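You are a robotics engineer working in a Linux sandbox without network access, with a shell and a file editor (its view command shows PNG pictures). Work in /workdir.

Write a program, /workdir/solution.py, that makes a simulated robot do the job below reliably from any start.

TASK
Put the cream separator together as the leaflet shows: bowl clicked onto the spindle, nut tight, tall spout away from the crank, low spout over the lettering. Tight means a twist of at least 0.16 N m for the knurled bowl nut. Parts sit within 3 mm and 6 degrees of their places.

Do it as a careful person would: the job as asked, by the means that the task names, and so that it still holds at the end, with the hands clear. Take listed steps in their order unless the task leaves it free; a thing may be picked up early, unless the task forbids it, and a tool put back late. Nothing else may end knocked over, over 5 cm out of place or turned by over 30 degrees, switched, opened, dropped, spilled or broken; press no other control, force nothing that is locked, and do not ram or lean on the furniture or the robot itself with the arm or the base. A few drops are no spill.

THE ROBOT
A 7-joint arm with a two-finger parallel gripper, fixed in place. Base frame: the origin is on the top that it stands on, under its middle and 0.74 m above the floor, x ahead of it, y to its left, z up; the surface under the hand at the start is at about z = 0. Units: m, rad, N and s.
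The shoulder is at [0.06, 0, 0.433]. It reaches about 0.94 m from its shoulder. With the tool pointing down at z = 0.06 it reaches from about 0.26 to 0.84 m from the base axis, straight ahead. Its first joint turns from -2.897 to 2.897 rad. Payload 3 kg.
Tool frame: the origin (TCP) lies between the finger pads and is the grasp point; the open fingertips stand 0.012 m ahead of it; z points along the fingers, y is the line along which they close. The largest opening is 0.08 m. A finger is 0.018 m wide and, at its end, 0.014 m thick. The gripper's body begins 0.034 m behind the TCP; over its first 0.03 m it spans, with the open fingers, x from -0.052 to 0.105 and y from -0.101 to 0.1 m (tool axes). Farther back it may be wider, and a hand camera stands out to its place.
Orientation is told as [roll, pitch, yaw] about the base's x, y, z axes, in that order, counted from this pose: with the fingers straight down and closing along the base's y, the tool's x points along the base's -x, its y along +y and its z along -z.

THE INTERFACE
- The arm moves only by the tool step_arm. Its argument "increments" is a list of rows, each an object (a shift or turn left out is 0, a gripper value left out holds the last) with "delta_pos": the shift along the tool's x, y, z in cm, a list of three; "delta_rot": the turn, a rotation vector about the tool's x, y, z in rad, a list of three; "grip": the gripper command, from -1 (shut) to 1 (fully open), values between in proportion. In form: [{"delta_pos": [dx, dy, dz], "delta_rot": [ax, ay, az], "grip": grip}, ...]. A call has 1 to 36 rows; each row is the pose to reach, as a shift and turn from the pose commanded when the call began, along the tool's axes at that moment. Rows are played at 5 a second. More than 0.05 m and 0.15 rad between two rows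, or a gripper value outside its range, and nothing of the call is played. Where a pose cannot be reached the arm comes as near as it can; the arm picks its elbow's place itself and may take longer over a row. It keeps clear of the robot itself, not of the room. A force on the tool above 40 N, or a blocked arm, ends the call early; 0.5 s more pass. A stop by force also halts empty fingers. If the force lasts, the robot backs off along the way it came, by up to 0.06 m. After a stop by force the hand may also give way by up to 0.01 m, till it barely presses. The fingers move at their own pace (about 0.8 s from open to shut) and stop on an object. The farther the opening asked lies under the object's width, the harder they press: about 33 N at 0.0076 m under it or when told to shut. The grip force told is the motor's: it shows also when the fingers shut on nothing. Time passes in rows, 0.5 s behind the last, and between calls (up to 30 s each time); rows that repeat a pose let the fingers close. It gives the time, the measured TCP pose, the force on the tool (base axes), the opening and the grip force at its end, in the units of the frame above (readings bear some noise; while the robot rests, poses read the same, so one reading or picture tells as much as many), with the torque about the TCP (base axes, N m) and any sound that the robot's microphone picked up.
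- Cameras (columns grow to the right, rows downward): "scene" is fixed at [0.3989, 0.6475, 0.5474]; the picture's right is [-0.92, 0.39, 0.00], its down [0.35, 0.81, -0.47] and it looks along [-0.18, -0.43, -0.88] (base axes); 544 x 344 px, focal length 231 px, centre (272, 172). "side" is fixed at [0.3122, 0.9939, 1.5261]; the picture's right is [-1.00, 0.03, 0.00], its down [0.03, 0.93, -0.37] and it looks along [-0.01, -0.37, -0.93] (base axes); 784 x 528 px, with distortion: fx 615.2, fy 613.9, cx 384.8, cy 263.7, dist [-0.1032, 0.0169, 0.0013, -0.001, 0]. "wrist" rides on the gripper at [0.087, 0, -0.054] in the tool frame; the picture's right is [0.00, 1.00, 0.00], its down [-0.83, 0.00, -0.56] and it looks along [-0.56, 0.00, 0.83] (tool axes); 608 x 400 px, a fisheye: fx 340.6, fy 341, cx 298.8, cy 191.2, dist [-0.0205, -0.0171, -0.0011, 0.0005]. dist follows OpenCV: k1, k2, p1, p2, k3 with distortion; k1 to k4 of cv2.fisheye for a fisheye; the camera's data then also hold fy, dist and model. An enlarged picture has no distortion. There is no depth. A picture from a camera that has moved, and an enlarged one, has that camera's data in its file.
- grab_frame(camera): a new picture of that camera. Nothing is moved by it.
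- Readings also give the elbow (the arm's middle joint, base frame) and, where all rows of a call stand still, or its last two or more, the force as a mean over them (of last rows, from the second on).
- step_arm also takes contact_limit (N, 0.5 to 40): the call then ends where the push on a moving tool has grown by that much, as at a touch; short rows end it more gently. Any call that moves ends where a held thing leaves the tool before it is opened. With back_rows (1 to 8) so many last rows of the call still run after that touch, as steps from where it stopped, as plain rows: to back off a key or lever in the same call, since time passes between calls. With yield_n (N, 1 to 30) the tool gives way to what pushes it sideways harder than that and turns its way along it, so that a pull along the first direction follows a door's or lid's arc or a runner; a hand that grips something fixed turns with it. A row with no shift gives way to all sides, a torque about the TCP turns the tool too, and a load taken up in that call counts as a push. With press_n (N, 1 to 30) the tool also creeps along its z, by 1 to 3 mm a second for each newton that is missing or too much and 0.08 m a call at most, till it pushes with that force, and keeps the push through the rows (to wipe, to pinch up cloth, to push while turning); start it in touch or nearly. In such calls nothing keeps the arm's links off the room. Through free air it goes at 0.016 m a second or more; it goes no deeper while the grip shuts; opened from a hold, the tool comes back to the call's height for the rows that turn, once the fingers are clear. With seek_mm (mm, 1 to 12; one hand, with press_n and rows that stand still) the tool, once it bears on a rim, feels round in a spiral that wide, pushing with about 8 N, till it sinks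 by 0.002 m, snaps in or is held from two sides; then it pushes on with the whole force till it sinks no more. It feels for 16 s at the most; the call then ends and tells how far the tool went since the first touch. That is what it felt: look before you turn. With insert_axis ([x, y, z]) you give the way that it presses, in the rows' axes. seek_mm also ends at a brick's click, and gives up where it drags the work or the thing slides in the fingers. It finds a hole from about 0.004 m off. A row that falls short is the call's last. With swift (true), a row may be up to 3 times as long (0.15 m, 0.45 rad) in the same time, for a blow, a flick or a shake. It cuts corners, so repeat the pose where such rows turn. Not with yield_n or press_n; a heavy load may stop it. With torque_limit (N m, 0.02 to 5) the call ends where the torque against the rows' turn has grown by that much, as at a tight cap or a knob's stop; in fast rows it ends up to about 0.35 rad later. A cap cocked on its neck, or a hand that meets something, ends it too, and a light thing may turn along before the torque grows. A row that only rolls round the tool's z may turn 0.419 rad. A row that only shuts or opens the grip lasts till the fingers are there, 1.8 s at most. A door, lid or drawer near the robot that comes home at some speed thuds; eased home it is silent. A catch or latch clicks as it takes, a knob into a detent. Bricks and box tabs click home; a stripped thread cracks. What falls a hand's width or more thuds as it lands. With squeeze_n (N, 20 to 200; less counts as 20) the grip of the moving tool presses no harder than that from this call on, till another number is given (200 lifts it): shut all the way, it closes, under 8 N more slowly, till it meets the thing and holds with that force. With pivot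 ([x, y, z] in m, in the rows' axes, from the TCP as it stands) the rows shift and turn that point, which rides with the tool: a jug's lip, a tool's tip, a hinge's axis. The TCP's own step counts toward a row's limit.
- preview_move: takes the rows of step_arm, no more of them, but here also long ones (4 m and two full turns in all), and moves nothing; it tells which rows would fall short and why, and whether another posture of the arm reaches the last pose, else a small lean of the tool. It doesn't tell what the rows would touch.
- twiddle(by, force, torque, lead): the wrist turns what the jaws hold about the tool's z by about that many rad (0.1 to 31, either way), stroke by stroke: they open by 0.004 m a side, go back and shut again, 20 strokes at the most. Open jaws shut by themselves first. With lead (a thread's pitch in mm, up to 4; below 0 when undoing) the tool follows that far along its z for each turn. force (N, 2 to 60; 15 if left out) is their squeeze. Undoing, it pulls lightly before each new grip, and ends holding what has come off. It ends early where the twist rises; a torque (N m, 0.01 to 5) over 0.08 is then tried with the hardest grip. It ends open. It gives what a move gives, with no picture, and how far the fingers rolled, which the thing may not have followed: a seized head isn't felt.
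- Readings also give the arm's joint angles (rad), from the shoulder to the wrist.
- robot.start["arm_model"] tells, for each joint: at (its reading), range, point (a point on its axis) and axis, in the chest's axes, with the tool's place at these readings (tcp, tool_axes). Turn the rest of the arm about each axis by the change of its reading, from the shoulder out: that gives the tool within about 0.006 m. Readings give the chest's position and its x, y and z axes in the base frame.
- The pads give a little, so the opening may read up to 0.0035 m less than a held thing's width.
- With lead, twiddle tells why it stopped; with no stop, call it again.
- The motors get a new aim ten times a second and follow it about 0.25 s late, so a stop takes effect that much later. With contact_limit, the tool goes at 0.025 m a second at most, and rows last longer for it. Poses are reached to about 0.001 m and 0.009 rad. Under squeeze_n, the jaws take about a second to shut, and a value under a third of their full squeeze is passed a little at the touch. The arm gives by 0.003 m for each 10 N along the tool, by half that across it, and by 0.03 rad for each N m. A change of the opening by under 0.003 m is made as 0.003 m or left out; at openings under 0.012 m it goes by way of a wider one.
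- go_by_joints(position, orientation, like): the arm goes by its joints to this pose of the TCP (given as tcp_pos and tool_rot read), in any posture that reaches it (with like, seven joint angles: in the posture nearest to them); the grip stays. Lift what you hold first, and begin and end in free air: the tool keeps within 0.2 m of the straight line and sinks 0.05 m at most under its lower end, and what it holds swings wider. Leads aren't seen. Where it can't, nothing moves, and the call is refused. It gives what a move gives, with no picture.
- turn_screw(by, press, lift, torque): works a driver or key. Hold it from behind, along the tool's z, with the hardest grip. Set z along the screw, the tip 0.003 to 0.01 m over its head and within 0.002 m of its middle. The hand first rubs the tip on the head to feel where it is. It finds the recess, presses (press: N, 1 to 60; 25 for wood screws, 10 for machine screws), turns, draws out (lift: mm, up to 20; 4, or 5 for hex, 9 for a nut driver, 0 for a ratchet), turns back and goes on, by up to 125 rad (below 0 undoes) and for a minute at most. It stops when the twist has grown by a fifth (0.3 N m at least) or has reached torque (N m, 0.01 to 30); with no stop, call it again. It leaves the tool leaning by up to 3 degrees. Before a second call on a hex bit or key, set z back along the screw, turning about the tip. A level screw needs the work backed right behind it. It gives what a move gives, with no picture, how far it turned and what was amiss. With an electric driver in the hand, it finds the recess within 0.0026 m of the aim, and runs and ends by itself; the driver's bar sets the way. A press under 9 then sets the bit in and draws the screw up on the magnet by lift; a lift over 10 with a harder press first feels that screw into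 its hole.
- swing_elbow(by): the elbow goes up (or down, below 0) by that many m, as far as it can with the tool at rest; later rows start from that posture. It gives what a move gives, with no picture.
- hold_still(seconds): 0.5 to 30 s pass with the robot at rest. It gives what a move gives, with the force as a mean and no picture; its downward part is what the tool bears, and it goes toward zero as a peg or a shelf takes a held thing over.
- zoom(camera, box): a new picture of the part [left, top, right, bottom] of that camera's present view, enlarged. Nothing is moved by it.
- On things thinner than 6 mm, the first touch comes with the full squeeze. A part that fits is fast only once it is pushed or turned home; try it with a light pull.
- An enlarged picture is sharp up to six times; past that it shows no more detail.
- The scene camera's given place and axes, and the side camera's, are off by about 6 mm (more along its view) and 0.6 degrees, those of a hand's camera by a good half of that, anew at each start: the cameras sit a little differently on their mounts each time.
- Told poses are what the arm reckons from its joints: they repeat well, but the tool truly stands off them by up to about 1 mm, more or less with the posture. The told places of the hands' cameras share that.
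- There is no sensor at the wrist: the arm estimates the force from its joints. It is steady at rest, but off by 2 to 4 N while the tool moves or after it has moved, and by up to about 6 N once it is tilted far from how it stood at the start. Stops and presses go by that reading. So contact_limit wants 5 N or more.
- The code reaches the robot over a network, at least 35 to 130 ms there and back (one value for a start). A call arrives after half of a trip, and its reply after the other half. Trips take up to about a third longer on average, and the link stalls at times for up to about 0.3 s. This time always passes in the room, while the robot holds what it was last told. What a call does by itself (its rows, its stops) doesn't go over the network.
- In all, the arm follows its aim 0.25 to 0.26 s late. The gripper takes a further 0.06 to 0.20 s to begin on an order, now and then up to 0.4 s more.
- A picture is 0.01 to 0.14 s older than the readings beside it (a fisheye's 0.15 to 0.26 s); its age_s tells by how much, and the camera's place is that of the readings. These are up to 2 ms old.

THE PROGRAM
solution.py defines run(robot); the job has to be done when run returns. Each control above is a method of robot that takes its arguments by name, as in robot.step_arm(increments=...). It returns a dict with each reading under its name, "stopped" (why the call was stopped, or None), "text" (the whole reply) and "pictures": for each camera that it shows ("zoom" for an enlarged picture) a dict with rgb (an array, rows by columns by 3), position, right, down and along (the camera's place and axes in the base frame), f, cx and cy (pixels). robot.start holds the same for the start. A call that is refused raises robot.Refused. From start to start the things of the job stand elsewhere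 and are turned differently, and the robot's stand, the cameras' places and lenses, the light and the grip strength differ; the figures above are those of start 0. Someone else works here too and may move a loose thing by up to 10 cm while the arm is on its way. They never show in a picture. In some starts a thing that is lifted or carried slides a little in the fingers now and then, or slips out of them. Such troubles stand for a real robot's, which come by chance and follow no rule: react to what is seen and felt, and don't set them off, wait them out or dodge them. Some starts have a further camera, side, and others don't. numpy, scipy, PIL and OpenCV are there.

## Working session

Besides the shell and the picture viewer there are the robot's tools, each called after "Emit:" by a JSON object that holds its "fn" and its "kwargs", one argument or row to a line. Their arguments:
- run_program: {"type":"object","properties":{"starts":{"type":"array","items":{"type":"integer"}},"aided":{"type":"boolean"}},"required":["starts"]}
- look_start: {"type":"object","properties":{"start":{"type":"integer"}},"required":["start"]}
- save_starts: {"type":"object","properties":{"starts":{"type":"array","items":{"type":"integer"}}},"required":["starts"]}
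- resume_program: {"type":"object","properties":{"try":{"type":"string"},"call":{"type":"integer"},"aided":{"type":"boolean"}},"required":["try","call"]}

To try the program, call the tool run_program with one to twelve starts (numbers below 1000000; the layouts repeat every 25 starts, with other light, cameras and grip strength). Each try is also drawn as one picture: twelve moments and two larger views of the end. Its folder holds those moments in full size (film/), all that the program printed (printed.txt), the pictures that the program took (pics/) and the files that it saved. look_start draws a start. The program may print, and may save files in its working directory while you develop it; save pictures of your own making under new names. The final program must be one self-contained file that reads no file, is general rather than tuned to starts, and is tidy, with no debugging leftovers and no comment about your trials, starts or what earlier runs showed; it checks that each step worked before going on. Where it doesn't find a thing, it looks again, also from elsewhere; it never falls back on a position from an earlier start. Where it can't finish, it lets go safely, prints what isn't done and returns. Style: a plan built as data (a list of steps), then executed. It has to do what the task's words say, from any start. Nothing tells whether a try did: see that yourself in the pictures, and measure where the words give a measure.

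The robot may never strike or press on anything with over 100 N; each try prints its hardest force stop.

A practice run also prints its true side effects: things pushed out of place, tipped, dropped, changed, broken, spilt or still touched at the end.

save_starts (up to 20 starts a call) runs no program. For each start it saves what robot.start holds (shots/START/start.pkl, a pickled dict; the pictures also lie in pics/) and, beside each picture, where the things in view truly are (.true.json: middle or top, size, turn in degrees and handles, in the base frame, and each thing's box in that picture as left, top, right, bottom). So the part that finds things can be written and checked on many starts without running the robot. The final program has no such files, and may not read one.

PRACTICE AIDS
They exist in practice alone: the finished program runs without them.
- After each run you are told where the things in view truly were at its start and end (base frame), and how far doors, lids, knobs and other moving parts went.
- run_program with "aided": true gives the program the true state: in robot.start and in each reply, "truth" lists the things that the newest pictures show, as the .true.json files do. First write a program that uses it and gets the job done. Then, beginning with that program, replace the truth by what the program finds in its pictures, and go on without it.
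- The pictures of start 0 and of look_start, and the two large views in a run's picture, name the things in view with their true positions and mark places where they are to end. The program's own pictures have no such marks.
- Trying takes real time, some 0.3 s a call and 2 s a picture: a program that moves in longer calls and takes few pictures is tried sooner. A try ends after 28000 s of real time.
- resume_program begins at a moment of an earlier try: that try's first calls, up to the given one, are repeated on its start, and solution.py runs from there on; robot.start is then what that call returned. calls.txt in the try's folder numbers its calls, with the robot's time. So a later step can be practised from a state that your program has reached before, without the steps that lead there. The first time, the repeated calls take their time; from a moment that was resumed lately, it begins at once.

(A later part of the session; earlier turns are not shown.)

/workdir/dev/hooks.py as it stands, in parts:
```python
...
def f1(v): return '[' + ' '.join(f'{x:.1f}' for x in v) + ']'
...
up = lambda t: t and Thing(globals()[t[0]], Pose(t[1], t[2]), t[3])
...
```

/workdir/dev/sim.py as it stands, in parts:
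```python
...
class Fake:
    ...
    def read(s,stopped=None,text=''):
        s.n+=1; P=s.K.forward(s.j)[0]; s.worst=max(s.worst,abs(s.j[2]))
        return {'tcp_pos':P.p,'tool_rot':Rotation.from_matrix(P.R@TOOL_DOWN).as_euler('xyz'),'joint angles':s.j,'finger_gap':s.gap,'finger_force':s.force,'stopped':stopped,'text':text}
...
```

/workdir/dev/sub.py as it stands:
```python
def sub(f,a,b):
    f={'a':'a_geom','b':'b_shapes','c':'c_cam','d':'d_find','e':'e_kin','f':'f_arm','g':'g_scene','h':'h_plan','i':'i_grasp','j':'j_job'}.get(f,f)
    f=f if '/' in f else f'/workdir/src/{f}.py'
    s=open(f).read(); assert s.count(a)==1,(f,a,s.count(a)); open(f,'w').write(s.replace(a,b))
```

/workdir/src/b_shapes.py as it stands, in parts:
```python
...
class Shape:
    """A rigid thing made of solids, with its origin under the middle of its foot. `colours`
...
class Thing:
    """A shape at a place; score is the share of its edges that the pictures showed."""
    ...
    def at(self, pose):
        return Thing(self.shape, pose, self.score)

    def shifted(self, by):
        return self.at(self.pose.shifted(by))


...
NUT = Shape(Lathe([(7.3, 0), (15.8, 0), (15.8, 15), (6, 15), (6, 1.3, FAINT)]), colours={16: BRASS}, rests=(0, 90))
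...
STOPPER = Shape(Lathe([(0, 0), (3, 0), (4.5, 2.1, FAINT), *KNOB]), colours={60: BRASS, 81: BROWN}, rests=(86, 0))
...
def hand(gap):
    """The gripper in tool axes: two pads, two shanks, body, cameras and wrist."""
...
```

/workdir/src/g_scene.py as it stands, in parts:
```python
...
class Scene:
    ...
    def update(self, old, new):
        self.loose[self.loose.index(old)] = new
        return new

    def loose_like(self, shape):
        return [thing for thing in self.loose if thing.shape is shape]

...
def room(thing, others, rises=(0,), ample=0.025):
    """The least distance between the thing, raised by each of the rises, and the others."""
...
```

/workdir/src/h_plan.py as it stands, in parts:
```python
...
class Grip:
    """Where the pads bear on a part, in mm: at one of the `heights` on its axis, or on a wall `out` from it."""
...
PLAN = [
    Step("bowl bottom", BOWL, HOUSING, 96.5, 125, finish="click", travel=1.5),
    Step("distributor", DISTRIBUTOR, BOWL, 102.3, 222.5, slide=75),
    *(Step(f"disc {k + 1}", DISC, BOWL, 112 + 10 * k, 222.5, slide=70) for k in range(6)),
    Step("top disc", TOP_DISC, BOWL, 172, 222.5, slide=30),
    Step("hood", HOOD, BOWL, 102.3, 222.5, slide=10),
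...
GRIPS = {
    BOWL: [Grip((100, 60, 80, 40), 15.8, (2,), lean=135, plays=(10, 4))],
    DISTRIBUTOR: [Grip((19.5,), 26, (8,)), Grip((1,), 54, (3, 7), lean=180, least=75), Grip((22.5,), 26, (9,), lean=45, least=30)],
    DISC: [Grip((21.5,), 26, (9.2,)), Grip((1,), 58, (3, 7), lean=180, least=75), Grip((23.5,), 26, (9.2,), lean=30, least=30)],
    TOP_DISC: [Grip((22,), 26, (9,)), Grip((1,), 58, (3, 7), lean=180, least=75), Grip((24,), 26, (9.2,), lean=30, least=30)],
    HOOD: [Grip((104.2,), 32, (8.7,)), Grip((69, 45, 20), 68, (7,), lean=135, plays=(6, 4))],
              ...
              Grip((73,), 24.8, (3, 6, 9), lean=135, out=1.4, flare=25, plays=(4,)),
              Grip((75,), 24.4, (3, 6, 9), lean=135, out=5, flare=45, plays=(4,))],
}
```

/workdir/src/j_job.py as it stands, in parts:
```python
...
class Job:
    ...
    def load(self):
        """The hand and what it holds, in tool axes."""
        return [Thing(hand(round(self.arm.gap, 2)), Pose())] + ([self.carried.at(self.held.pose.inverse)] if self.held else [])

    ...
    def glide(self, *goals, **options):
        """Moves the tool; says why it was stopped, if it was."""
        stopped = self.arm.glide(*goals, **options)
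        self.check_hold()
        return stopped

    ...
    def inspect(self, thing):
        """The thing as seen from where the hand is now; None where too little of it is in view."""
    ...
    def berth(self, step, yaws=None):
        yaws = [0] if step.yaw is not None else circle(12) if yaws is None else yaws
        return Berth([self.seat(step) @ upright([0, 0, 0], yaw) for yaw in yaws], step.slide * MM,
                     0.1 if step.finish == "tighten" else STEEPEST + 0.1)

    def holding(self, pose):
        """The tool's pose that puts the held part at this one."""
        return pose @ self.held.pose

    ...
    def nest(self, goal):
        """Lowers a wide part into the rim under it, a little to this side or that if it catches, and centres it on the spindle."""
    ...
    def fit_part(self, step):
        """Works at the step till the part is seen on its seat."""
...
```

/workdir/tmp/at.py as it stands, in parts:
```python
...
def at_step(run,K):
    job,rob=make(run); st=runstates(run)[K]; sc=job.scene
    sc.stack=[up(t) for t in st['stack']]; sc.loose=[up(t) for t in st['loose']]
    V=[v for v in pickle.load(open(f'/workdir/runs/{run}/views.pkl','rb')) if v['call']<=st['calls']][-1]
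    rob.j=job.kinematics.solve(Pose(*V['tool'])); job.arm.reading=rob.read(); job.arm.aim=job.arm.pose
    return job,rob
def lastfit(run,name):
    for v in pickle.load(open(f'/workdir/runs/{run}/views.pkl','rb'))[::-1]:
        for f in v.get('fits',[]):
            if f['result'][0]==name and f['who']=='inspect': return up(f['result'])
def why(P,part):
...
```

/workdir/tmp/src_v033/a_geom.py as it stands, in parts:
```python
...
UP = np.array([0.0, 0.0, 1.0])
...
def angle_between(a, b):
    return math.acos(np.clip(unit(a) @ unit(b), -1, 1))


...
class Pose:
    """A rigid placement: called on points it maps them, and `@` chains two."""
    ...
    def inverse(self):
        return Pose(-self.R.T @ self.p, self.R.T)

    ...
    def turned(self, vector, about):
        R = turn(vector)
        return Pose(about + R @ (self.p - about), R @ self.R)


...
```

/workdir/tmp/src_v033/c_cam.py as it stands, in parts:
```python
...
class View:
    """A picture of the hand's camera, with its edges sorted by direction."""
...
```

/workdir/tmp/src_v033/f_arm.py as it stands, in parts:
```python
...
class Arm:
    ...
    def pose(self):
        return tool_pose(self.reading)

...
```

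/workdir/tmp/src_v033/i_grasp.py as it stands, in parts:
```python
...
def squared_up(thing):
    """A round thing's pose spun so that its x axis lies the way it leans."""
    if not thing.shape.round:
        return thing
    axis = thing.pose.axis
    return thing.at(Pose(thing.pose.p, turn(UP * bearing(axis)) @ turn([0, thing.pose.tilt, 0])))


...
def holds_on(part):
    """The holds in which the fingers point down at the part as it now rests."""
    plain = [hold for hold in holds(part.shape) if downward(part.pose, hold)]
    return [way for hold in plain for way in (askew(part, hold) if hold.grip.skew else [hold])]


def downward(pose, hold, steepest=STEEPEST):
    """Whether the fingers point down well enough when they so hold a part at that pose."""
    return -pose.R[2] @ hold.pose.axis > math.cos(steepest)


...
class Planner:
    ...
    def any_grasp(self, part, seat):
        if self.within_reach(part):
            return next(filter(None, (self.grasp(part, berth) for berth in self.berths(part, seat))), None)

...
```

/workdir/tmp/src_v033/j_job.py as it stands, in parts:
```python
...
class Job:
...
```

```bash
cd /workdir && cat src/i_grasp.py
```

```text
# ---------------------------------------------------------------- choosing how to hold

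COLUMN = np.r_[0, 0.008, 0.018, np.arange(0.03, 0.36, 0.03)]
STEEPEST = math.radians(62)


def squared_up(thing):
    """A round thing's pose spun so that its x axis lies the way it leans."""
    if not thing.shape.round:
        return thing
    axis = thing.pose.axis
    return thing.at(Pose(thing.pose.p, turn(UP * bearing(axis)) @ turn([0, thing.pose.tilt, 0])))


@dataclass
class Hold:
    """The tool's pose in a part's axes before and after the fingers close, the gaps to go
    in with, to close on and to leave with, and a cost for being less than ideal."""
    shape: Shape
    grip: Grip
    first: Pose
    pose: Pose
    opening: float
    width: float
    release: float
    cost: float


@lru_cache
def holds(shape):
    found, spins = [], [upright([0, 0, 0], yaw) for yaw in circle(24)]
    for rank, grip in enumerate(GRIPS[shape]):
        leans = [math.radians(lean) for lean in np.arange(-grip.lean, grip.lean + 1, 15) if abs(lean) >= grip.least]
        sides = (1, -1) if grip.out or grip.flare else (0,)
        for lean, height, depth, side in itertools.product(leans, grip.heights, grip.depths, sides):
            R = turn([-side * math.radians(grip.flare), 0, 0]) @ turn([0, lean, 0]) @ TOOL_DOWN
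            pose = Pose(([0, side * grip.out, height] - depth * R[:, 2]) * MM, R)
            if shape.round and room(Thing(hand((grip.width + 4) * MM), pose), [Thing(shape, Pose())]) < MM / 2:
                continue
            for tight, play in enumerate(grip.plays):
                gaps = np.minimum(grip.width + 2 * np.array([play, 0, grip.slack]), 80) * MM
                cost = 3 * angle_between(R[:, 2], -UP) + 2 * (rank + tight) + 0.3 * (grip.depths.index(depth) + grip.heights.index(height))
                found += [Hold(shape, grip, spin @ pose, spin @ pose, *gaps, cost) for spin in spins]
    return found


def askew(part, hold):
    """That hold on a lying part, with the pads coming in turned about the vertical by various angles."""
    up = UP @ part.pose.R
    if abs(hold.pose.R[:, 1] @ up) < 0.05:
        for angle in np.radians(np.arange(-hold.grip.skew, hold.grip.skew + 1, 7.5)):
            opening = hold.opening + hold.width * (1 / math.cos(angle) - 1) + 0.018 * abs(math.tan(angle))
            first = hold.pose.turned(up * angle, hold.pose(UP * hold.grip.depths[0] * MM))
            yield replace(hold, first=first, opening=opening, cost=hold.cost + 2 * abs(angle))


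def holds_on(part):
    """The holds in which the fingers point down at the part as it now rests."""
    plain = [hold for hold in holds(part.shape) if downward(part.pose, hold)]
    return [way for hold in plain for way in (askew(part, hold) if hold.grip.skew else [hold])]


def downward(pose, hold, steepest=STEEPEST):
    """Whether the fingers point down well enough when they so hold a part at that pose."""
    return -pose.R[2] @ hold.pose.axis > math.cos(steepest)


def way_in(part, hold):
    """The last stretch of the hand's way to that hold: down or, for a wall, into the part's mouth."""
    return -0.022 * (part.pose.axis if hold.grip.out > 20 else UP)


def room_to_enter(gripper, way, others, rises):
    return min(room(gripper.shifted(-way), others, rises), room(gripper.shifted(-way / 2), others), room(gripper, others))


def hover(part, hold):
    """The tool's pose straight above the way in to that hold, with the fingers clear of the part."""
    tool = (part.pose @ hold.first).shifted(-way_in(part, hold))
    return tool.shifted(UP * (part.cloud[:, 2].max() + 0.045 - tool.p[2]))


def between(first, last, step):
    return np.linspace(first, last, 2 + int(abs(last - first).max() / step))


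def waypoints(postures, step=0.3):
    """Few postures along the given ones, the first left out and none farther than a step from the one before."""
    fine = [joints for first, last in zip(postures, postures[1:]) for joints in between(first, last, 0.1)[1:]]
    kept = [postures[0]]
    for joints, following in zip(fine, fine[1:] + [np.inf]):
        if abs(following - kept[-1]).max() > step:
            kept.append(joints)
    return kept[1:]


def crowding(clearance):
    return (max(0, 0.014 - clearance) / 0.004) ** 2 if clearance > 1.5 * MM else np.inf


def cheapest(options, cost_of, good):
    """The least (cost, result) among the options, each a (least possible cost, ...) tuple."""
    best = np.inf, None
    for least, *option in sorted(options, key=lambda option: option[0]):
        if least >= best[0]:
            break
        cost, result = cost_of(*option, best[0] - least)
        if least + cost < best[0]:
            best = least + cost, result
        if best[0] < least + good:
            break
    return best


@dataclass
class Berth:
    """The poses in which a part may be set down, how far above them it may be let go,
    and the steepest that the fingers may then stand."""
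    poses: list
    slide: float = 0.0
    steepest: float = STEEPEST

    def poses_for(self, hold, count=None):
        """Those that suit the hold; a squat part that is to lean is spun so that the pads are level."""
        poses = self.poses[:count]
        if hold.shape in SQUAT and poses and poses[0].tilt > 0.1:
            spins = [upright([0, 0, 0], side * math.pi / 2 - bearing(hold.pose.R[:, 1])) for side in (1, -1)]
            poses = [pose @ spin for pose in poses for spin in spins]
        return [pose for pose in poses if downward(pose, hold, self.steepest)]


class Planner:
    """Finds tool poses that the arm can reach and that keep the hand clear."""

    def __init__(self, kinematics, scene):
        self.kinematics, self.scene = kinematics, scene
        self.tried = []                      # tool poses that have been tried in the present step
        self.shunned = []                    # things from which a part is being cleared away

    def awkwardness(self, tool):
        """A quick guess at how much the wrist is strained."""
        outward = heading(self.kinematics.azimuth(tool.p))
        level = swing(tool.axis, -UP) @ tool.R @ TOOL_DOWN
        roll = abs(wrap(bearing(level[:, 0]) - bearing(outward) - math.pi / 4))
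        return 0.1 * roll + 3 * max(0, roll - 2.2) + 1.5 * angle_between(tool.axis, -UP) ** 2

    def forearm_room(self, joints, *without):
        return room(self.kinematics.forearm(joints), self.scene.things(self.scene.pedestal, *without), ample=0.05)

    def strain(self, tool, part):
        """The cost of the arm's posture, there and a little above."""
        postures = [self.kinematics.solve(tool)]
        while postures[-1] is not None and len(postures) < 3:
            postures.append(self.kinematics.solve(tool.shifted(UP * 0.05 * len(postures)), postures[-1]))
        if postures[-1] is None:
            return np.inf
        joints, clearance = postures[0], min(self.forearm_room(posture, part) + 0.006 * k for k, posture in enumerate(postures))
        if clearance < 0.02:
            return np.inf
        margin = np.minimum(joints - self.kinematics.low, self.kinematics.high - joints)[[4, 5, 6]].min()
        return 8 * max(0, 0.4 - margin) + 2 * abs(joints[2]) + 10 * max(map(self.kinematics.cramp, postures)) + 100 * (0.05 - clearance)

    def load_room(self, joints, load):
        """How far the load, given in tool axes, is from everything at that posture."""
        pose = self.kinematics.forward(joints)[0]
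        return min(min(self.scene.height(swept.sketch), room(swept, self.scene.things()))
                   for swept in (thing.at(pose @ thing.pose) for thing in load))

    def is_clear(self, first, last, load, by_joints):
        """Whether arm and load keep clear of everything between two postures."""
        scene = self.scene
        for k, joints in enumerate(between(first, last, 0.1)):
            if by_joints:
                arm = min(self.forearm_room(joints, scene.mast), self.forearm_room(joints) + (0.01 if k > 1 else 0.1))
            else:
                arm = room(Thing(WRIST, self.kinematics.forward(joints)[0]), scene.things(scene.pedestal))
            if arm < 0.018 or self.load_room(joints, load) < 0.018:
                return False
        return True

    def step_up(self, pose, joints, load, free):
        """The tool's pose and the posture a little higher: straight up or, if `free` and that
        has no room or makes the arm writhe, leaning outward and to the side with most room."""
        def reached(pose):
            higher = self.kinematics.solve(pose, joints)
            if higher is not None and abs(higher[2]) < max(0.35, abs(joints[2]) + 0.05) and self.forearm_room(higher) > 0.01 and (
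                    abs(higher - joints).max() < 0.3 or self.is_clear(joints, higher, load, True)):
                return pose, higher

        if pose.p[2] > 0.66:
            return None
        straight, outward = reached(pose.shifted(UP * 0.025)), self.kinematics.azimuth(pose.p)
        if not free or straight and self.load_room(straight[1], load) > MM:
            return straight
        for rise, aside in ((0.025, 0.012), (0.008, 0.025)):
            leaning = [pose.turned(heading(outward + math.pi / 2) * lean, pose.p).shifted(UP * rise) for lean in (0, 0.07, 0.14)]
            options = filter(None, (reached(at.shifted(aside * heading(outward + angle))) for at in leaning for angle in circle(6)))
            clearance, best = max(((self.load_room(option[1], load), option) for option in options),
                                  key=lambda pair: pair[0], default=(0, None))
            if clearance > 0.004 or straight:
                return best if clearance > 0.004 else straight
        return None

    def route(self, start, joints, goal, load, by_joints):
        """The postures up from the start and from the goal, as far as the lowest clear way between them."""
        last = self.kinematics.solve(goal)
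        if last is None or self.forearm_room(last) < 0.01:
            return None
        columns, tops = ([joints], [last]), {0: start, 1: goal}
        while not self.is_clear(columns[0][-1], columns[1][-1], load, by_joints):
            for side in sorted(tops, key=lambda side: tops[side].p[2]):
                if higher := self.step_up(tops.pop(side), columns[side][-1], load, by_joints):
                    tops[side] = higher[0]
                    columns[side].append(higher[1])
                    break
            else:
                return None
        return columns

    def may_descend(self, top, joints, bottom):
        """Whether the forearm, from this posture at the top, stays clear on the way to the bottom."""
        for share in np.linspace(0, 1, 5):
            joints = self.kinematics.solve(bottom.shifted((top.p - bottom.p) * (1 - share)), joints)
            if joints is None or self.forearm_room(joints) < 0.014:
                return False
        return True

    def in_sight(self, part, hold):
        """Whether the hand's camera sees the part while the hand hovers to take it so."""
        points, eye = thinned(part.cloud, 20), hover(part, hold)(EYE)
        hidden = [other.hides(points, eye) for other in self.scene.things(part) if norm(other.middle - eye) < other.shape.radius + 0.15]
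        return np.any(hidden, 0).mean() < 0.4

    def may_slide(self, part, goal):
        """Whether the part can slide to that pose without running into anything."""
        others = self.scene.things(part)
        enough = min(0, room(part, others)) - 4 * MM
        stations = (part.at(partway(part.pose, goal, share)) for share in np.linspace(1, 0.1, 10))
        return all(self.scene.height(at.sketch) > -4 * MM and room(at, others) > enough for at in stations)

    def pick_cost(self, part, hold, limit=np.inf):
        tool, way, others = part.pose @ hold.first, way_in(part, hold), self.scene.things(part)
        gripper, tries = Thing(hand(hold.opening), tool), sum(apart(tool, old) < 0.04 for old in self.tried)
        if tries > 3 or self.scene.height(gripper.sketch) < MM or room_to_enter(gripper, way, [part], COLUMN[:6]) < MM:
            return np.inf
        if hold.grip.skew and not self.may_slide(part, tool @ hold.pose.inverse):
            return np.inf
        cost = crowding(room_to_enter(gripper, way, others, COLUMN)) + 5 * tries
        return cost + self.strain(tool, part) + 3 * (not self.in_sight(part, hold)) if cost < limit else np.inf

    def place(self, part, hold, berth, least=-MM):
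        """The cost of the best way to set a part so held in the berth, and the part's pose at release."""
        others, needed = self.scene.things(part), min(3, hold.grip.slack) * MM

        def cost_of(pose, limit):
            rise = 0.0
            while True:
                gripper = Thing(hand(hold.release), (pose @ hold.pose).shifted(UP * rise))
                clearance = self.scene.height(gripper.sketch) + MM
                if clearance + berth.slide < least:
                    break
                clearance = min(clearance, room(gripper, others, COLUMN[:8]))
                if clearance > needed or rise >= berth.slide:
                    break
                rise = min(berth.slide, rise + needed - clearance + MM)
            if clearance < least:
                return np.inf, None
            cost = crowding(clearance + 0.004) + 20 * rise
            return cost + (self.strain(gripper.pose, part) if cost < limit else 0), pose.shifted(UP * rise)

        return cheapest([(self.awkwardness(pose @ hold.pose), pose) for pose in berth.poses_for(hold)], cost_of, 0.3 + 20 * berth.slide)

    def grasp(self, part, berth):
        """The best hold for taking the part to the berth, or None."""
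        def cost_of(hold, limit):
            cost = self.pick_cost(part, hold, limit)
            return cost + (self.place(part, hold, berth, MM)[0] if cost < limit else 0), hold

        options = [(hold.cost + self.awkwardness(part.pose @ hold.first), hold) for hold in holds_on(part) if berth.poses_for(hold, 1)]
        return cheapest(options, cost_of, 1.0 + 20 * berth.slide)[1]

    def way_out(self, part, gripper):
        """The sideways shift, if any is needed, after which the part comes up from under its neighbours."""
        others, rises = self.scene.things(part), np.arange(0.004, 0.2, 0.006)
        enough = min(2 * MM, room(part, others) - MM)

        def cost_of(shift, limit):
            stations = [UP * 0.002 + shift * k for k in (0.33, 0.67, 1)]
            clearance = min(room(part.shifted(shift), others, rises), room(gripper.shifted(shift), others, COLUMN),
                            *(room(thing.shifted(by), others) + MM for by in stations for thing in (part, gripper)))
            return max(0, 0.005 - clearance), shift

        if room(part, others, rises) > enough:
            return np.zeros(3)
        shifts = [length * heading(angle) for length in (0, 0.01, 0.02, 0.03, 0.045) for angle in circle(12 if length else 1)]
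        return cheapest([(0.02 * norm(shift), shift) for shift in shifts], cost_of, 1e-6)[1]

    def free_spots(self, part):
        """A few places with room round them, each wholly on the mat or wholly off it."""
        scene = self.scene
        spots = scene.spots(scene.mat.pose([0, 0.06, 0]), 0.36, 0.18, 0.02)
        spots = spots[abs(scene.mat.pose.inverse(spots)[:, 1] - MAT.bounds[1][1]) > part.shape.radius]
        brink = np.maximum(0, -0.04 - scene.mat.pose.inverse(spots)[:, 1])
        others = np.concatenate([thinned(thing.cloud, 400) for thing in scene.things(part)])
        free = np.array([norm((others - spot)[:, :2]).min() for spot in spots])
        worth = np.minimum(free, 0.13) - 0.3 * (abs(norm(spots) - 0.5) + brink) - 0.05 * norm(spots - part.middle) + spots[:, 2]
        for other in (*self.shunned, scene.mast, *scene.leaflets):
            worth -= (2 if other in self.shunned else 0.4) * np.maximum(0, 0.28 - norm((spots - other.middle)[:, :2]))
        best = []
        for spot in spots[np.argsort(-worth)]:
            if len(best) < 4 and all(norm(spot - other) > 0.06 for other in best):
                best.append(spot)
        return best

    def berths(self, part, seat=None):
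        """Where to take the part, best first: to its seat, to stand free, or to lie where it is easier to take."""
        def clear(tilt, spot):
            poses = [resting(part.shape, tilt, yaw).shifted(spot) for yaw in self.kinematics.azimuth(spot) + circle(12)]
            return [pose for pose in poses if room(part.at(pose), self.scene.things(part), COLUMN[:7]) > 0.01]

        if seat:
            yield seat
        spots, onward = self.free_spots(part), seat
        for tilt in () if part.shape is STOPPER else (0, 0.6, 0.85) if part.shape in SQUAT else (0,):
            onward = Berth([pose for spot in spots[:2] for pose in clear(tilt, spot)], 0.008)
            yield onward
        if part.pose.tilt > 1 and part.shape.round or part.shape is STOPPER:
            for spot in spots:
                poses = clear(max(part.shape.rests[:2]), spot)[::2]
                yield Berth([pose for pose in poses if not onward or self.grasp(part.at(pose), onward)], 0.008)

    def within_reach(self, part, limit=np.inf):
        return any(self.pick_cost(part, hold) < limit for hold in holds_on(part))

    def shut_in_by(self, coming):
        """The loose parts that could no longer be taken with ease once that one is on the stack."""
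        def ease(part, *added):
            planner = Planner(self.kinematics, copy(self.scene))
            planner.scene.loose = [*self.scene.loose_like(HOLDER), *added]
            return cheapest([(0, hold) for hold in holds_on(part)], lambda hold, limit: (planner.pick_cost(part, hold, limit), hold), 8)[0]

        return [part for part in self.scene.loose if part.shape in GRIPS and part.shape is not coming.shape
                and norm((part.middle - coming.middle)[:2]) < 0.25 and (later := ease(part, coming)) > 8 and ease(part) < later - 4]

    def any_grasp(self, part, seat):
        if self.within_reach(part):
            return next(filter(None, (self.grasp(part, berth) for berth in self.berths(part, seat))), None)

    def in_the_way(self, part, seat):
        """The neighbours of a part that can't be taken, those first whose going would free it."""
        def rank(other):
            self.scene.loose.remove(other)
            freed = self.any_grasp(part, seat)
            self.scene.loose.append(other)
            return not freed, other.distance(part.cloud).min()

        return sorted([other for other in self.scene.loose if other.shape in GRIPS and other.shape is not part.shape
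                       and other.distance(part.cloud).min() < 0.12], key=rank)

    def pusher(self, part, push):
        """The tool's pose from which the shut fingers can make that push, or None."""
        scene, way, others = self.scene, unit(push), self.scene.things(part)
        for lift, lean, yaw in itertools.product((0.002, 0.012), (0, -0.2, 0.2), circle(4)):
            R = turn(way * lean) @ turn(UP * (bearing(way) + yaw)) @ TOOL_DOWN
            tips = Thing(Shape(*hand(0).solids[:2]), Pose(R=R)).sketch
            level = part.cloud[:, 2].min() + lift
            met = part.cloud[part.cloud[:, 2] > level + 0.003]
            if not len(met):
                break
            behind = met[met @ way < (met @ way).min() + 0.003].mean(0) - way * ((tips @ way).max() + 0.008)
            nearest = Thing(hand(0), Pose([*behind[:2], level - tips[:, 2].min()], R))
            starts = (nearest.shifted(-way * back) for back in np.arange(0, 0.025, 0.004))
            start = next((start for start in starts if room(start, [part], COLUMN) > 0.006), None)
            if not start:
                continue
            track = [start.shifted((push + 0.008 * way) * share) for share in np.linspace(0, 1, 5)]
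            if (all(scene.height(at.sketch) > MM and room(at, others, COLUMN) > 3 * MM for at in track)
                    and all(self.strain(at.pose, part) < 4 for at in track[::4])):
                return start.pose
        return None

    def shove(self, part):
        """The tool's first and last pose for a push after which the part could be taken, or None."""
        def cost_of(push, limit):
            start = self.may_slide(part, part.pose.shifted(push)) and self.pusher(part, push)
            self.scene.loose.remove(part)
            freed = start and self.within_reach(part.shifted(push), 5)
            self.scene.loose.append(part)
            return (0, (start, start.shifted(push + 0.008 * unit(push)))) if freed else (np.inf, None)

        pushes = [length * heading(bearing(part.pose.axis) + angle) for length in (0.03, 0.05, 0.075, 0.1, 0.13) for angle in circle(36)]
        return cheapest([(norm(push) + 0.05 * abs(np.cross(unit(push), part.pose.axis)[2]), push) for push in pushes], cost_of, 1)[1]
```

```bash
cd /workdir && cat dev/sim.py && cat tmp/u04.py && cat mk.sh && cat tmp/e2.py
```

```text
# kinematic stand-in: whole job with perfect perception. sim.py RUN[:seed] ...
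exec(open('/workdir/dev/lib.py').read())
class Refused(Exception): pass
class Fake:
    Refused=Refused
    def __init__(s,start): s.start=start; s.K=Kinematics(start); s.j=np.array(start['joint angles']); s.gap=0.08; s.force=0; s.n=0; s.worst=0; s.job=None; s.near=(1,'')
    def read(s,stopped=None,text=''):
        s.n+=1; P=s.K.forward(s.j)[0]; s.worst=max(s.worst,abs(s.j[2]))
        return {'tcp_pos':P.p,'tool_rot':Rotation.from_matrix(P.R@TOOL_DOWN).as_euler('xyz'),'joint angles':s.j,'finger_gap':s.gap,'finger_force':s.force,'stopped':stopped,'text':text}
    def step_arm(s,increments,**k):
        P=s.K.forward(s.j)[0]; last=Pose()
        for row in increments:
            if 'grip' in row:
                s.gap,s.force=(row['grip']+1)*0.04,0
                if s.gap==0 and 'squeeze_n' in k: s.gap,s.force=s.job.lasthold.width,30
                continue
            d=Pose(np.array(row.get('delta_pos',[0,0,0]))/100,turn(row.get('delta_rot',[0,0,0])))
            assert norm(d.p-last.p)<0.05 and norm(turn_of(d.R@last.R.T))<0.15; last=d
            j=s.K.solve(P@d,s.j,0.0)
            if j is None: break
            s.j=j
        return s.read(text='heard: snap' if k.get('contact_limit')==14 else '')
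    def go_by_joints(s,position,orientation,like): s.j=np.array(like); return s.read()
class SimJob(Job):
    def choose(s,step): part,hold=Job.choose(s,step); s.lasthold=hold; s.log.append(f"t{math.degrees(part.pose.tilt):.0f}{'' if part.shape is step.shape else NAME[part.shape][:5]}g{GRIPS[hold.shape].index(hold.grip)}/{math.degrees(angle_between((part.pose@hold.pose).axis,-UP)):.0f}") if part.pose.tilt>0.4 or part.shape is not step.shape else 0; return part,hold
    def inspect(s,thing): return Thing(thing.shape,thing.pose,0.9)
    def in_hand(s): pass
    def click(s,step): pass
    def tighten(s,step): pass
    def nest(s,goal): return True
    def take_stock(s,views,spots):
        if s.fell: s.scene.loose.append(s.fell); s.fell=None
    def let_go(s):
        Job.let_go(s); p=s.astray
        if 0.3<p.pose.tilt<1: s.fell=p.at(upright([*p.pose.p[:2],s.scene.spots(p.pose.p,0,0)[0,2]]))
    def shove(s,part):
        r=s.planner.shove(part); s.log.append('shove' if r else 'noshove')
        if r: s.fell=part.shifted(r[1].p-r[0].p-0.008*unit(r[1].p-r[0].p))
        return Job.shove(s,part)
    def account_for(s,step,fastened=False):
        seat=s.seat(step); m=seat(step.shape.middle); az=s.kinematics.azimuth(seat.p)
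        if step.shape in SPOUTS and not s.gets_to(s.over(m,0.3)): s.log.append('noview')
        s.astray=None; s.scene.stack.append(Thing(step.shape,seat))
_rt=Planner.route
def route(p,start,joints,goal,load,bj):
    r=_rt(p,start,joints,goal,load,bj)
    if bj and not r: JOB.log.append('noroute')
    elif bj:
        off=max(norm((p.kinematics.forward(c[-1])[0].p-e.p)[:2]) for c,e in zip(r,(start,goal)))
        if off>0.005: JOB.log.append(f'aside{off*1000:.0f}/{min(p.load_room(j,load) for c in r for a,b in zip([c[0]]+waypoints(c),waypoints(c)) for j in between(a,b,0.05))*1000:.0f}')
    return r
Planner.route=route
def toss(sc,t,rng,tilt):
    for _ in range(200):
        spot=sc.spots(t.middle+np.r_[rng.uniform(-.12,.12,2),0],0,0)[0]; q=sc.mat.pose.inverse(spot)
        n=t.at(resting(t.shape,tilt,rng.uniform(0,math.tau)).shifted(spot))
        if abs(q[0])<0.44 and -0.2<q[1]<0.2 and abs(sc.height(n.cloud))<0.001 and all(min(o.distance(n.cloud).min(),n.distance(o.cloud).min())>0.001 for o in sc.things(t) if norm(o.middle-n.middle)<o.shape.radius+n.shape.radius): return sc.update(t,n)
    return t
def make(arg):
    global JOB
    run,*seed=arg.split(':'); st=runstates(run)[0]; rob=Fake(st['start']); JOB=rob.job=job=SimJob(rob); job.log=[]; job.fell=None; job.arm.look=lambda *a:None
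    job.scene=sc=Scene(up(st['stack'][0])); job.planner=Planner(job.kinematics,sc); sc.leaflets=[up(t) for t in st['fixtures'][-1:]]; sc.loose=[up(t) for t in st['loose']]
    if seed:
        rng=np.random.default_rng(int(seed[0])); parts=[t for t in sc.loose if t.shape in GRIPS]
        for i in rng.permutation(len(parts))[:5]:
            t=parts[i]; toss(sc,t,rng,rng.choice(t.shape.rests) if t.shape is not STOPPER else t.shape.rests[0])
    return job,rob
if __name__=='__main__':
  for arg in sys.argv[1:]:
    job,rob=make(arg); T=time.time(); print('##',arg)
    try:
        f=job.scene.mat.pose; job.rise(max(0,0.42-job.arm.pose.p[2])); job.move_over(f([0.29,0.26,0.05]),0.54); job.survey()
        for step in PLAN:
            n=rob.n; rob.worst=0; job.fit_part(step)
            if job.log or rob.worst>1.1 or rob.n-n>40: print('  ',step.name,*job.log,f'calls {rob.n-n} j3 {rob.worst:.1f}',flush=True)
            job.log=[]
    except Trouble as e: print('   FAILED',e,job.log[:6])
    print(f'   {time.time()-T:.0f}s',flush=True)
import os,glob,types
os.makedirs('/workdir/tmp/smoke',exist_ok=True); os.chdir('/workdir/tmp/smoke')
exec(compile(open('/workdir/solution.py').read(),'solution.py','exec'))
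for run in ('032_start94','032_start46','032_start67'):
    V=pickle.load(open(f'/workdir/runs/{run}/views.pkl','rb')); F=sorted((f for f in glob.glob(f'/workdir/runs/{run}/pics/*.png') if not f.split('/')[-1].startswith('000_')),key=lambda f:int(f.split('/')[-1].split('_')[0]))
    S=pickle.load(open(f'/workdir/runs/{run}/states.pkl','rb'))[16]
    job=Job(types.SimpleNamespace(start=S['start'])); job.scene=s=Scene(up(S['mat'])); s.stack=[up(t) for t in S['stack']]
    r=V[-2]; part=[up(f['result']) for v in V for f in v.get('fits',[]) if f['result'][0]=='STOPPER'][-1].shifted(UP*0.04)
    tool=Pose(*r['tool']); job.arm.reading=dict(S['start'],tcp_pos=tool.p,tool_rot=Rotation.from_matrix(tool.R@TOOL_DOWN).as_euler('xyz'),finger_gap=r['gap'])
    job.held=replace(holds(STOPPER)[0],pose=part.pose.inverse@tool)
    job.arm.look=lambda *a: View(dict(r['pic'],rgb=cv2.imread(F[-2])[...,::-1].copy()),Pose(*r['corr']),Thing(Shape(*hand(r['gap']).solids[:7]),tool))
    job.in_hand(); print(desc(job.carried), job.held.shape is STOPPER)
    full=s.stack
    for k in (0,1,2,9,10,11,12,16):
        s.stack=full[:k+1]; print(PLAN[k].name,f1(s.mat.pose.inverse(job.seat(PLAN[k]).p)*1000),end='; ')
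    print(); pickle.dumps(LOG['views']); LOG['start']=S['start']; state(job)
#!/bin/bash
# mk.sh STOP [RUN STEP] : dev build; prints the call number to resume at
cd /workdir; (cat src/*.py dev/hooks.py; echo "STOP=$1"; if [ -n "$2" ]; then echo "RESUME=('$2',$3)"; else echo "RESUME=None"; fi; [ -n "$HACK" ] && cat $HACK) > solution.py
python3 -c "import ast;ast.parse(open('solution.py').read())"
[ -n "$2" ] && grep "^== $3 " runs/$2/printed.txt; true
exec(open('/workdir/dev/sub.py').read())
sub('b','''NUT = Shape(Lathe([(6, 0), (15.8, 0), (15.8, 15), (6, 15)]), colours={16: BRASS}, rests=(0, 90))''',
'''NUT = Shape(Lathe([(7.3, 0), (15.8, 0), (15.8, 15), (6, 15), (6, 1.3, FAINT)]), colours={16: BRASS}, rests=(0, 90))''')
sub('h','''    NUT: [Grip((8,), 31, (6, 2, 9), lean=105)],''','''    NUT: [Grip((8,), 31, (6, 2, 9), lean=105), Grip((4,), 31, (8,), lean=150, least=120)],''')
sub('d','''def like_spun(''','''def right_way_up(nut, views, others):
    """The nut as it is, or turned over if that suits the pictures better: only its underside has a chamfer."""
    over = nut.at(nut.pose.turned(nut.pose.R[:, 1] * math.pi, nut.middle))
    plain, over = (polish(guess, views, spread(0.001, 0.001, 0.02), others) for guess in (nut, over))
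    return over if over.score > plain.score + 0.04 else nut


def like_spun(''')
sub('j','''        return like_spun(seen, thing)

    def in_hand''','''        seen = like_spun(seen, thing)
        return right_way_up(seen, [view], others) if thing.shape is NUT else seen

    def in_hand''')
sub('j','''        """Where the part belongs: on the stem that the whole stack stands round, or in the mouth of the part under it."""
        stack = self.scene.stack
        housing, base = stack[0].pose, next(thing.pose for thing in stack if thing.shape is step.onto)
        if step.onto is BOWL:
            mouth = np.mean([housing.p] + [thing.pose.p for thing in stack], axis=0)
        else:
            mouth = base(UP * (housing.p[2] + step.entry * MM - base.p[2]))
        return upright([*mouth[:2], housing.p[2] + step.seat * MM], housing.yaw + math.radians(step.yaw or 0))
''','''        """Where the part belongs: on the spindle's line, or between that and the mouth of the part under it."""
        housing, mouth = self.scene.stack[0].pose, self.scene.spindle
        if step.onto not in (HOUSING, BOWL):
            base = next(thing.pose for thing in self.scene.stack if thing.shape is step.onto)
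            mouth = 0.4 * mouth + 0.6 * base(UP * (housing.p[2] + step.entry * MM - base.p[2]))
        return upright([*mouth[:2], housing.p[2] + step.seat * MM], housing.yaw + math.radians(step.yaw or 0))
''')
sub('g','''    def spots(self, centre''','''    @property
    def spindle(self):
        """A point on the spindle's line, from the housing and from all that has been threaded on."""
        threaded = (HOUSING, BOWL, DISTRIBUTOR, DISC, TOP_DISC, HOOD, NUT)
        return np.mean([self.mat.pose.p] + [thing.pose.p for thing in self.stack if thing.shape in threaded], axis=0)

    def spots(self, centre''')
sub('j','''centred = goal.shifted((self.scene.mat.pose.p - goal.p) * [1, 1, 0])''','''centred = goal.shifted((self.scene.spindle - goal.p) * [1, 1, 0])''')
sub('j','''and centres it over the housing."""''','''and centres it on the spindle."""''')
sub('j','''        for aside in [0] + [0.0014 * heading(2.4 * k) for k in range(7)]:''','''        for aside in [0, *roundabout(0.0014)]:''')
sub('j','''            return True
        self.arm.do("step_arm", increments=[{}] * 4''','''            return True
        if self.held.grip.flare:
            return self.peck(goal, beyond)
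        self.arm.do("step_arm", increments=[{}] * 4''')
sub('j','''    def nest(self, goal):''','''    def peck(self, goal, beyond):
        """Tries one place after another round the goal, with a part that would turn in the fingers if it were dragged."""
        over = goal.shifted(UP * (self.carried.pose.p[2] + 0.005 - goal.p[2]))
        for aside in roundabout(0.002):
            self.glide(self.holding(over), self.holding(over.shifted(aside)), pace=0.004)
            if self.ease_down(goal.shifted(aside), beyond):
                return True
        return False

    def nest(self, goal):''')
sub('j','''class Job:''','''def roundabout(radius):
    """Small shifts to all sides, each far from the one before."""
    return [radius * heading(2.4 * k) for k in range(8)]


class Job:''')
```

```bash
cd /workdir && export OMP_NUM_THREADS=1 && cat > tmp/w01.py <<'EOF'
exec(open('/workdir/tmp/at.py').read())
job,rob=at_step('033_start70',10); sc=job.scene
nut=sc.loose_like(NUT)[0]
print(math.degrees(nut.pose.tilt), nut.pose.p)
if nut.pose.tilt<1:
    nut=sc.update(nut,nut.at(nut.pose.turned(nut.pose.R[:,1]*math.pi,nut.middle)))
print(math.degrees(nut.pose.tilt), nut.pose.p)
_park=job.park
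def park(seat=None):
    _park(seat); n=sc.loose_like(NUT); print('parked',[ (round(math.degrees(t.pose.tilt)),f1(t.pose.p*1000)) for t in n],flush=True)
job.park=park
T=time.time()
job.fit_part(PLAN[10]); print(job.log, time.time()-T, rob.n)
EOF
cat > tmp/w02.py <<'EOF'
exec(open('/workdir/tmp/at.py').read())
GRIPS[STOPPER].append(Grip((32,28,24),9.6,(10,),lean=105,least=90,plays=(2,),slack=10))
job,rob=at_step('033_start90',16); part=lastfit('033_start90','STOPPER'); sc=job.scene
sc.loose=[t for t in sc.loose if t.shape is not STOPPER]+[part]; part=sc.update(part,squared_up(part))
F=sc.mat.pose; print(F.inverse(part.pose.p)*1000,F.inverse(part.pose(UP*0.07))*1000, math.degrees(part.pose.tilt))
ok=why(job.planner,part)
h=job.planner.any_grasp(part,job.berth(PLAN[16])); print(h)
EOF
(timeout 500 python3 tmp/w01.py > tmp/o1.txt 2>&1 &) ; timeout 500 python3 tmp/w02.py; sleep 20; cat tmp/o1.txt
```

```text
[-42.859 -28.729 293.757] [ 23.641  -8.638 285.151] 97.06249204611156
   (0, 'hit CHAMBER+TANK') 206
   (0, 'hit TANK') 350
   (0, 'self') 646
   (1, 'hit CHAMBER+TANK') 6
   (1, 'hit FLOAT+TANK') 2
   (1, 'hit TANK') 234
   (1, 'self') 182
   (2, 'hit TANK') 422
   (2, 'self') 156
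   (2, 'slide') 272
   (3, 'hit TANK') 18
   (4, 'hit TANK') 214
   (5, 'hit CHAMBER+TANK') 74
   (5, 'hit FLOAT+TANK') 4
   (5, 'hit TANK') 234
   (5, 'self') 384
   (6, 'hit CHAMBER+FLOAT+TANK') 2
   (6, 'hit CHAMBER+TANK') 34
   (6, 'hit FLOAT+TANK') 18
   (6, 'hit TANK') 378
   (6, 'self') 414
   (7, 'hit TANK') 72
   (7, 'self') 36
None
0.20456749395584123 [0.215 0.675 0.01 ]
179.79543250604416 [0.215 0.675 0.025]
Traceback (most recent call last):
  File "/workdir/tmp/w01.py", line 13, in <module>
    job.fit_part(PLAN[10]); print(job.log, time.time()-T, rob.n)
    ~~~~~~~~~~~~^^^^^^^^^^
  File "/workdir/src/j_job.py", line 531, in fit_part
    self.place(step)
    ~~~~~~~~~~^^^^^^
  File "/workdir/src/j_job.py", line 481, in place
    return self.park(self.berth(step))
           ~~~~~~~~~^^^^^^^^^^^^^^^^^^
  File "/workdir/tmp/w01.py", line 10, in park
    _park(seat); n=sc.loose_like(NUT); print('parked',[ (round(math.degrees(t.pose.tilt)),f1(t.pose.p*1000)) for t in n],flush=True)
                                                                                          ^^
NameError: name 'f1' is not defined. Did you mean: 'f'?
```

```bash
cd /workdir && export OMP_NUM_THREADS=1 && sed -i 's/f1(t.pose.p\*1000)/np.round(t.pose.p*1000)/' tmp/w01.py && cat > tmp/w02.py <<'EOF'
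exec(open('/workdir/tmp/at.py').read())
GRIPS[STOPPER].append(Grip((30,28,26),9.6,(10,),lean=97.5,least=82,plays=(2,),slack=10))
job,rob=at_step('033_start90',16); part=lastfit('033_start90','STOPPER'); sc=job.scene
sc.loose=[t for t in sc.loose if t.shape is not STOPPER]+[part]; part=sc.update(part,squared_up(part))
F=sc.mat.pose; print(F.inverse(part.pose.p)*1000,F.inverse(part.pose(UP*0.07))*1000, math.degrees(part.pose.tilt))
ok=why(job.planner,part)
for h in holds_on(part):
    if h.grip is GRIPS[STOPPER][-1] and downward(part.pose,h,0.3):
        tool=part.pose@h.first; g=Thing(hand(h.opening),tool)
        print(round(math.degrees(angle_between(tool.axis,-UP))), np.round(h.pose.p*1000), [round(room(g,[o])*1000,1) for o in sc.stack[-3:]], round(room(g,[part])*1000,1))
h=job.planner.any_grasp(part,job.berth(PLAN[16])); print(h)
EOF
(timeout 500 python3 tmp/w01.py > tmp/o1.txt 2>&1 &) ; timeout 500 python3 tmp/w02.py; sleep 20; cat tmp/o1.txt; sed -n '/^def hand/,/^$/p' src/b_shapes.py; grep -n "^TANK\|^STOPPER" -A4 src/b_shapes.py
```

```text
[-42.859 -28.729 293.757] [ 23.641  -8.638 285.151] 97.06249204611156
   (0, 'hit CHAMBER+TANK') 206
   (0, 'hit TANK') 350
   (0, 'self') 646
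   (1, 'hit CHAMBER+TANK') 6
   (1, 'hit FLOAT+TANK') 2
   (1, 'hit TANK') 234
   (1, 'self') 182
   (2, 'hit TANK') 422
   (2, 'self') 156
   (2, 'slide') 272
   (3, 'hit TANK') 18
   (4, 'hit TANK') 214
   (5, 'hit CHAMBER+TANK') 74
   (5, 'hit FLOAT+TANK') 4
   (5, 'hit TANK') 234
   (5, 'self') 384
   (6, 'hit CHAMBER+FLOAT+TANK') 2
   (6, 'hit CHAMBER+TANK') 34
   (6, 'hit FLOAT+TANK') 18
   (6, 'hit TANK') 378
   (6, 'self') 414
   (7, 'hit TANK') 58
   (7, 'ok') 2
   (7, 'self') 48
0 [-10.   0.  29.] [np.float64(16.7), np.float64(20.2), np.float64(-0.1)] 2.1
15 [-10.  -3.  29.] [np.float64(13.2), np.float64(22.4), np.float64(-8.5)] 2.2
15 [-10.   3.  29.] [np.float64(11.4), np.float64(15.6), np.float64(-12.6)] 2.2
0 [-10.   0.  27.] [np.float64(17.0), np.float64(20.8), np.float64(1.8)] 2.1
15 [-10.  -3.  27.] [np.float64(13.6), np.float64(23.2), np.float64(-8.2)] 2.2
15 [-10.   3.  27.] [np.float64(11.6), np.float64(16.6), np.float64(-12.2)] 2.2
0 [-10.   0.  25.] [np.float64(17.2), np.float64(21.6), np.float64(1.4)] 2.1
15 [-10.  -3.  25.] [np.float64(14.2), np.float64(24.0), np.float64(-7.8)] 2.3
15 [-10.   3.  25.] [np.float64(11.9), np.float64(17.7), np.float64(-12.9)] 2.3
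15 [-10.   0.  31.] [np.float64(14.6), np.float64(18.1), np.float64(-3.8)] 2.1
15 [-10.   0.  29.] [np.float64(14.9), np.float64(18.8), np.float64(-3.5)] 2.1
15 [-10.   0.  27.] [np.float64(15.1), np.float64(19.8), np.float64(-3.1)] 2.1
15 [-10.   0.  31.] [np.float64(14.6), np.float64(18.1), np.float64(-3.8)] 2.1
15 [-10.   0.  29.] [np.float64(14.9), np.float64(18.8), np.float64(-3.5)] 2.1
15 [-10.   0.  27.] [np.float64(15.1), np.float64(19.8), np.float64(-3.1)] 2.1
15 [-10.   3.  29.] [np.float64(11.4), np.float64(15.6), np.float64(-12.6)] 2.2
0 [-10.   0.  29.] [np.float64(16.7), np.float64(20.2), np.float64(-0.1)] 2.1
15 [-10.  -3.  29.] [np.float64(13.2), np.float64(22.4), np.float64(-8.5)] 2.2
15 [-10.   3.  27.] [np.float64(11.6), np.float64(16.6), np.float64(-12.2)] 2.2
0 [-10.   0.  27.] [np.float64(17.0), np.float64(20.8), np.float64(1.8)] 2.1
15 [-10.  -3.  27.] [np.float64(13.6), np.float64(23.2), np.float64(-8.2)] 2.2
15 [-10.   3.  25.] [np.float64(11.9), np.float64(17.7), np.float64(-12.9)] 2.3
0 [-10.   0.  25.] [np.float64(17.2), np.float64(21.6), np.float64(1.4)] 2.1
15 [-10.  -3.  25.] [np.float64(14.2), np.float64(24.0), np.float64(-7.8)] 2.3
Hold(shape=<x.Shape object at 0x7fbc71b51e50>, grip=Grip(heights=(30, 28, 26), width=9.6, depths=(10,), lean=97.5, least=82, out=0.0, flare=0.0, skew=0.0, plays=(2,), slack=10, feel=0.0, force=200.0), first=<x.Pose object at 0x7fbc6eacdb50>, pose=<x.Pose object at 0x7fbc6eae3710>, opening=np.float64(0.0136), width=np.float64(0.0096), release=np.float64(0.0296), cost=19.405088062082623)
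0.20456749395584123 [0.215 0.675 0.01 ]
179.79543250604416 [0.215 0.675 0.025]
parked [(90, array([363., 112.,  26.]))]
parked [(0, array([357., 117.,  10.]))]
['t180g1/60', 'aside50/25', 't90g0/30', 'aside100/23'] 67.58436393737793 69
def hand(gap):
    """The gripper in tool axes: two pads, two shanks, body, cameras and wrist."""
    g = gap / MM / 2
    return Shape(*(Block((-9, 9), (s * g, s * (g + 14.5)), (-6, 12)) for s in (-1, 1)),
                 *(Block((-10.5, 10.5), (s * (g + 8), s * (g + 21)), (-15, -6)) for s in (-1, 1)),
                 *(Block((-10.5, 10.5), (s * (g + 11), s * (g + 26)), (-34, -15)) for s in (-1, 1)),
                 Block((-22, 22), (-101, 101), (-60, -34)), Block((-29, 29), (-101, 101), (-110, -60)),
                 Block((-52, -29), (-17, 17), (-82, -44)),
                 Block((-14, 14), (-14, 14), (-14, 14), Pose([0.094, 0, -0.065], turn([0, -0.6, 0]))),
                 Block((29, 85), (-6, 6), (-96, -68)), Block((-44, 44), (-88, 103), (-148, -110)),
                 Block((-45, 45), (-45, 45), (-295, -148)))
246:TANK = Shape(Lathe([(4.9, 0, FAINT), (24.5, 0, FAINT), (24.5, 9, FAINT), (33, 9, FAINT), (60, 27.8), (64.5, 64.2), (65, 68),
247-                    (62, 68), (57.3, 30, FAINT), (33, 12, FAINT), (11, 12, FAINT), (11, 26), (4.9, 26)]), colours={69: CREAM})
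248-KNOB = [(4.9, 60.3, FAINT), (7.7, 60.3), (10.9, 64.2, FAINT), (10.9, 76.3), (7, 80), (0, 80)]
249:STOPPER = Shape(Lathe([(0, 0), (3, 0), (4.5, 2.1, FAINT), *KNOB]), colours={60: BRASS, 81: BROWN}, rests=(86, 0))
250-CLOSE_UP = {STOPPER: Shape(Lathe([(0, 0), (3, 0), (4.7, 3), *KNOB]))}      # with the edges that show only in the hand
251-HOUSING = Shape(Lathe([(0, 12), (47, 12, FAINT), (35, 26, FAINT), (35, 72, FAINT), (51, 86.5), (51, 125), (46, 125), (46, 92, FAINT),
252-                       (13, 92, FAINT), (13, 96.3), (5, 96.3, FAINT), (5, 118.5, FAINT), (3.3, 120), (0, 120)]),
253-                Block((-70, 70), (-65, 65), (0, 11)),
```

```bash
cd /workdir && export OMP_NUM_THREADS=1 && python3 - <<'EOF'
exec(open('/workdir/dev/sub.py').read())
sub('h','''              Grip((75,), 24.4, (3, 6, 9), lean=135, out=5, flare=45, plays=(4,))],''','''              Grip((75,), 24.4, (3, 6, 9), lean=135, out=5, flare=45, plays=(4,)),
              Grip((28, 26, 30), 9.6, (10,), lean=97.5, least=97, plays=(2,), slack=10)],''')
EOF
cat > tmp/w03.py <<'EOF'
exec(open('/workdir/tmp/at.py').read())
# peck / nest / thread_on exercised with a stand-in that catches
job,rob=at_step('033_start90',16); sc=job.scene
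calls=[0]
_ed=Job.ease_down
def ease_down(goal,beyond=0.0):
    calls[0]+=1
    if calls[0]<4:
        job.glide(job.holding(goal.shifted(UP*0.012))); return False
    return _ed(job,goal,beyond)
job.ease_down=ease_down
_th=job.thread_on
def thread_on(step,goal):
    print('thread_on flare',job.held.grip.flare); return _th(step,goal)
job.thread_on=thread_on
job.fit_part(PLAN[16]); print(job.log,calls,len(sc.stack))
job,rob=at_step('033_start90',15); job.nest=lambda goal: Job.nest(job,goal)
job.fit_part(PLAN[15]); print(job.log,len(job.scene.stack), job.scene.spindle, job.scene.mat.pose.p)
EOF
cat > tmp/w04.py <<'EOF'
exec(open('/workdir/tmp/at.py').read())
import glob
for run in ('033_start70','033_start75','033_start90','033_start71'):
    V=pickle.load(open(f'/workdir/runs/{run}/views.pkl','rb')); F=sorted((f for f in glob.glob(f'/workdir/runs/{run}/pics/*.png') if not f.split('/')[-1].startswith('000_')),key=lambda f:int(f.split('/')[-1].split('_')[0]))
    job,rob=at_step(run,10); n=0
    for k,r in enumerate(V):
        for f in r.get('fits',[]):
            if f['result'][0]=='NUT' and f['who']=='inspect' and n<3:
                n+=1; part=up(f['result']); tool=Pose(*r['tool']); sc=job.scene
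                sc.loose=[t for t in sc.loose if t.shape is not NUT]+[part]
                job.arm.look=lambda *a: View(dict(r['pic'],rgb=cv2.imread(F[k])[...,::-1].copy()),Pose(*r['corr']),Thing(Shape(*hand(r['gap']).solids[:7]),tool))
                s=Job.inspect(job,part); print(run,k,len(V),len(F),round(math.degrees(part.pose.tilt)),'->',round(math.degrees(s.pose.tilt)),round(s.score,2),np.round((s.middle-part.middle)*1000,1))
                break
EOF
(timeout 500 python3 tmp/w03.py > tmp/o1.txt 2>&1 &) ; timeout 500 python3 tmp/w04.py; sleep 30; cat tmp/o1.txt
```

```text
033_start70 60 82 82 0 -> 0 0.75 [ 0.1 -0.1  0.2]
033_start70 63 82 82 0 -> 180 0.8 [ 0.1 -0.2  0.3]
033_start70 66 82 82 0 -> 179 0.81 [ 0.1 -0.1  0.2]
033_start75 72 164 164 0 -> 0 0.78 [-0.1  0.   0.1]
033_start90 65 139 139 1 -> 1 0.72 [ 0.1 -0.  -0.1]
033_start90 68 139 139 0 -> 0 0.8 [-0. -0. -0.]
033_start71 98 234 234 0 -> 0 0.8 [0. 0. 0.]
thread_on flare 45
['t83g6/44'] [4] 18
[] 17 [0.435 0.231 0.125] [0.435 0.231 0.009]
```

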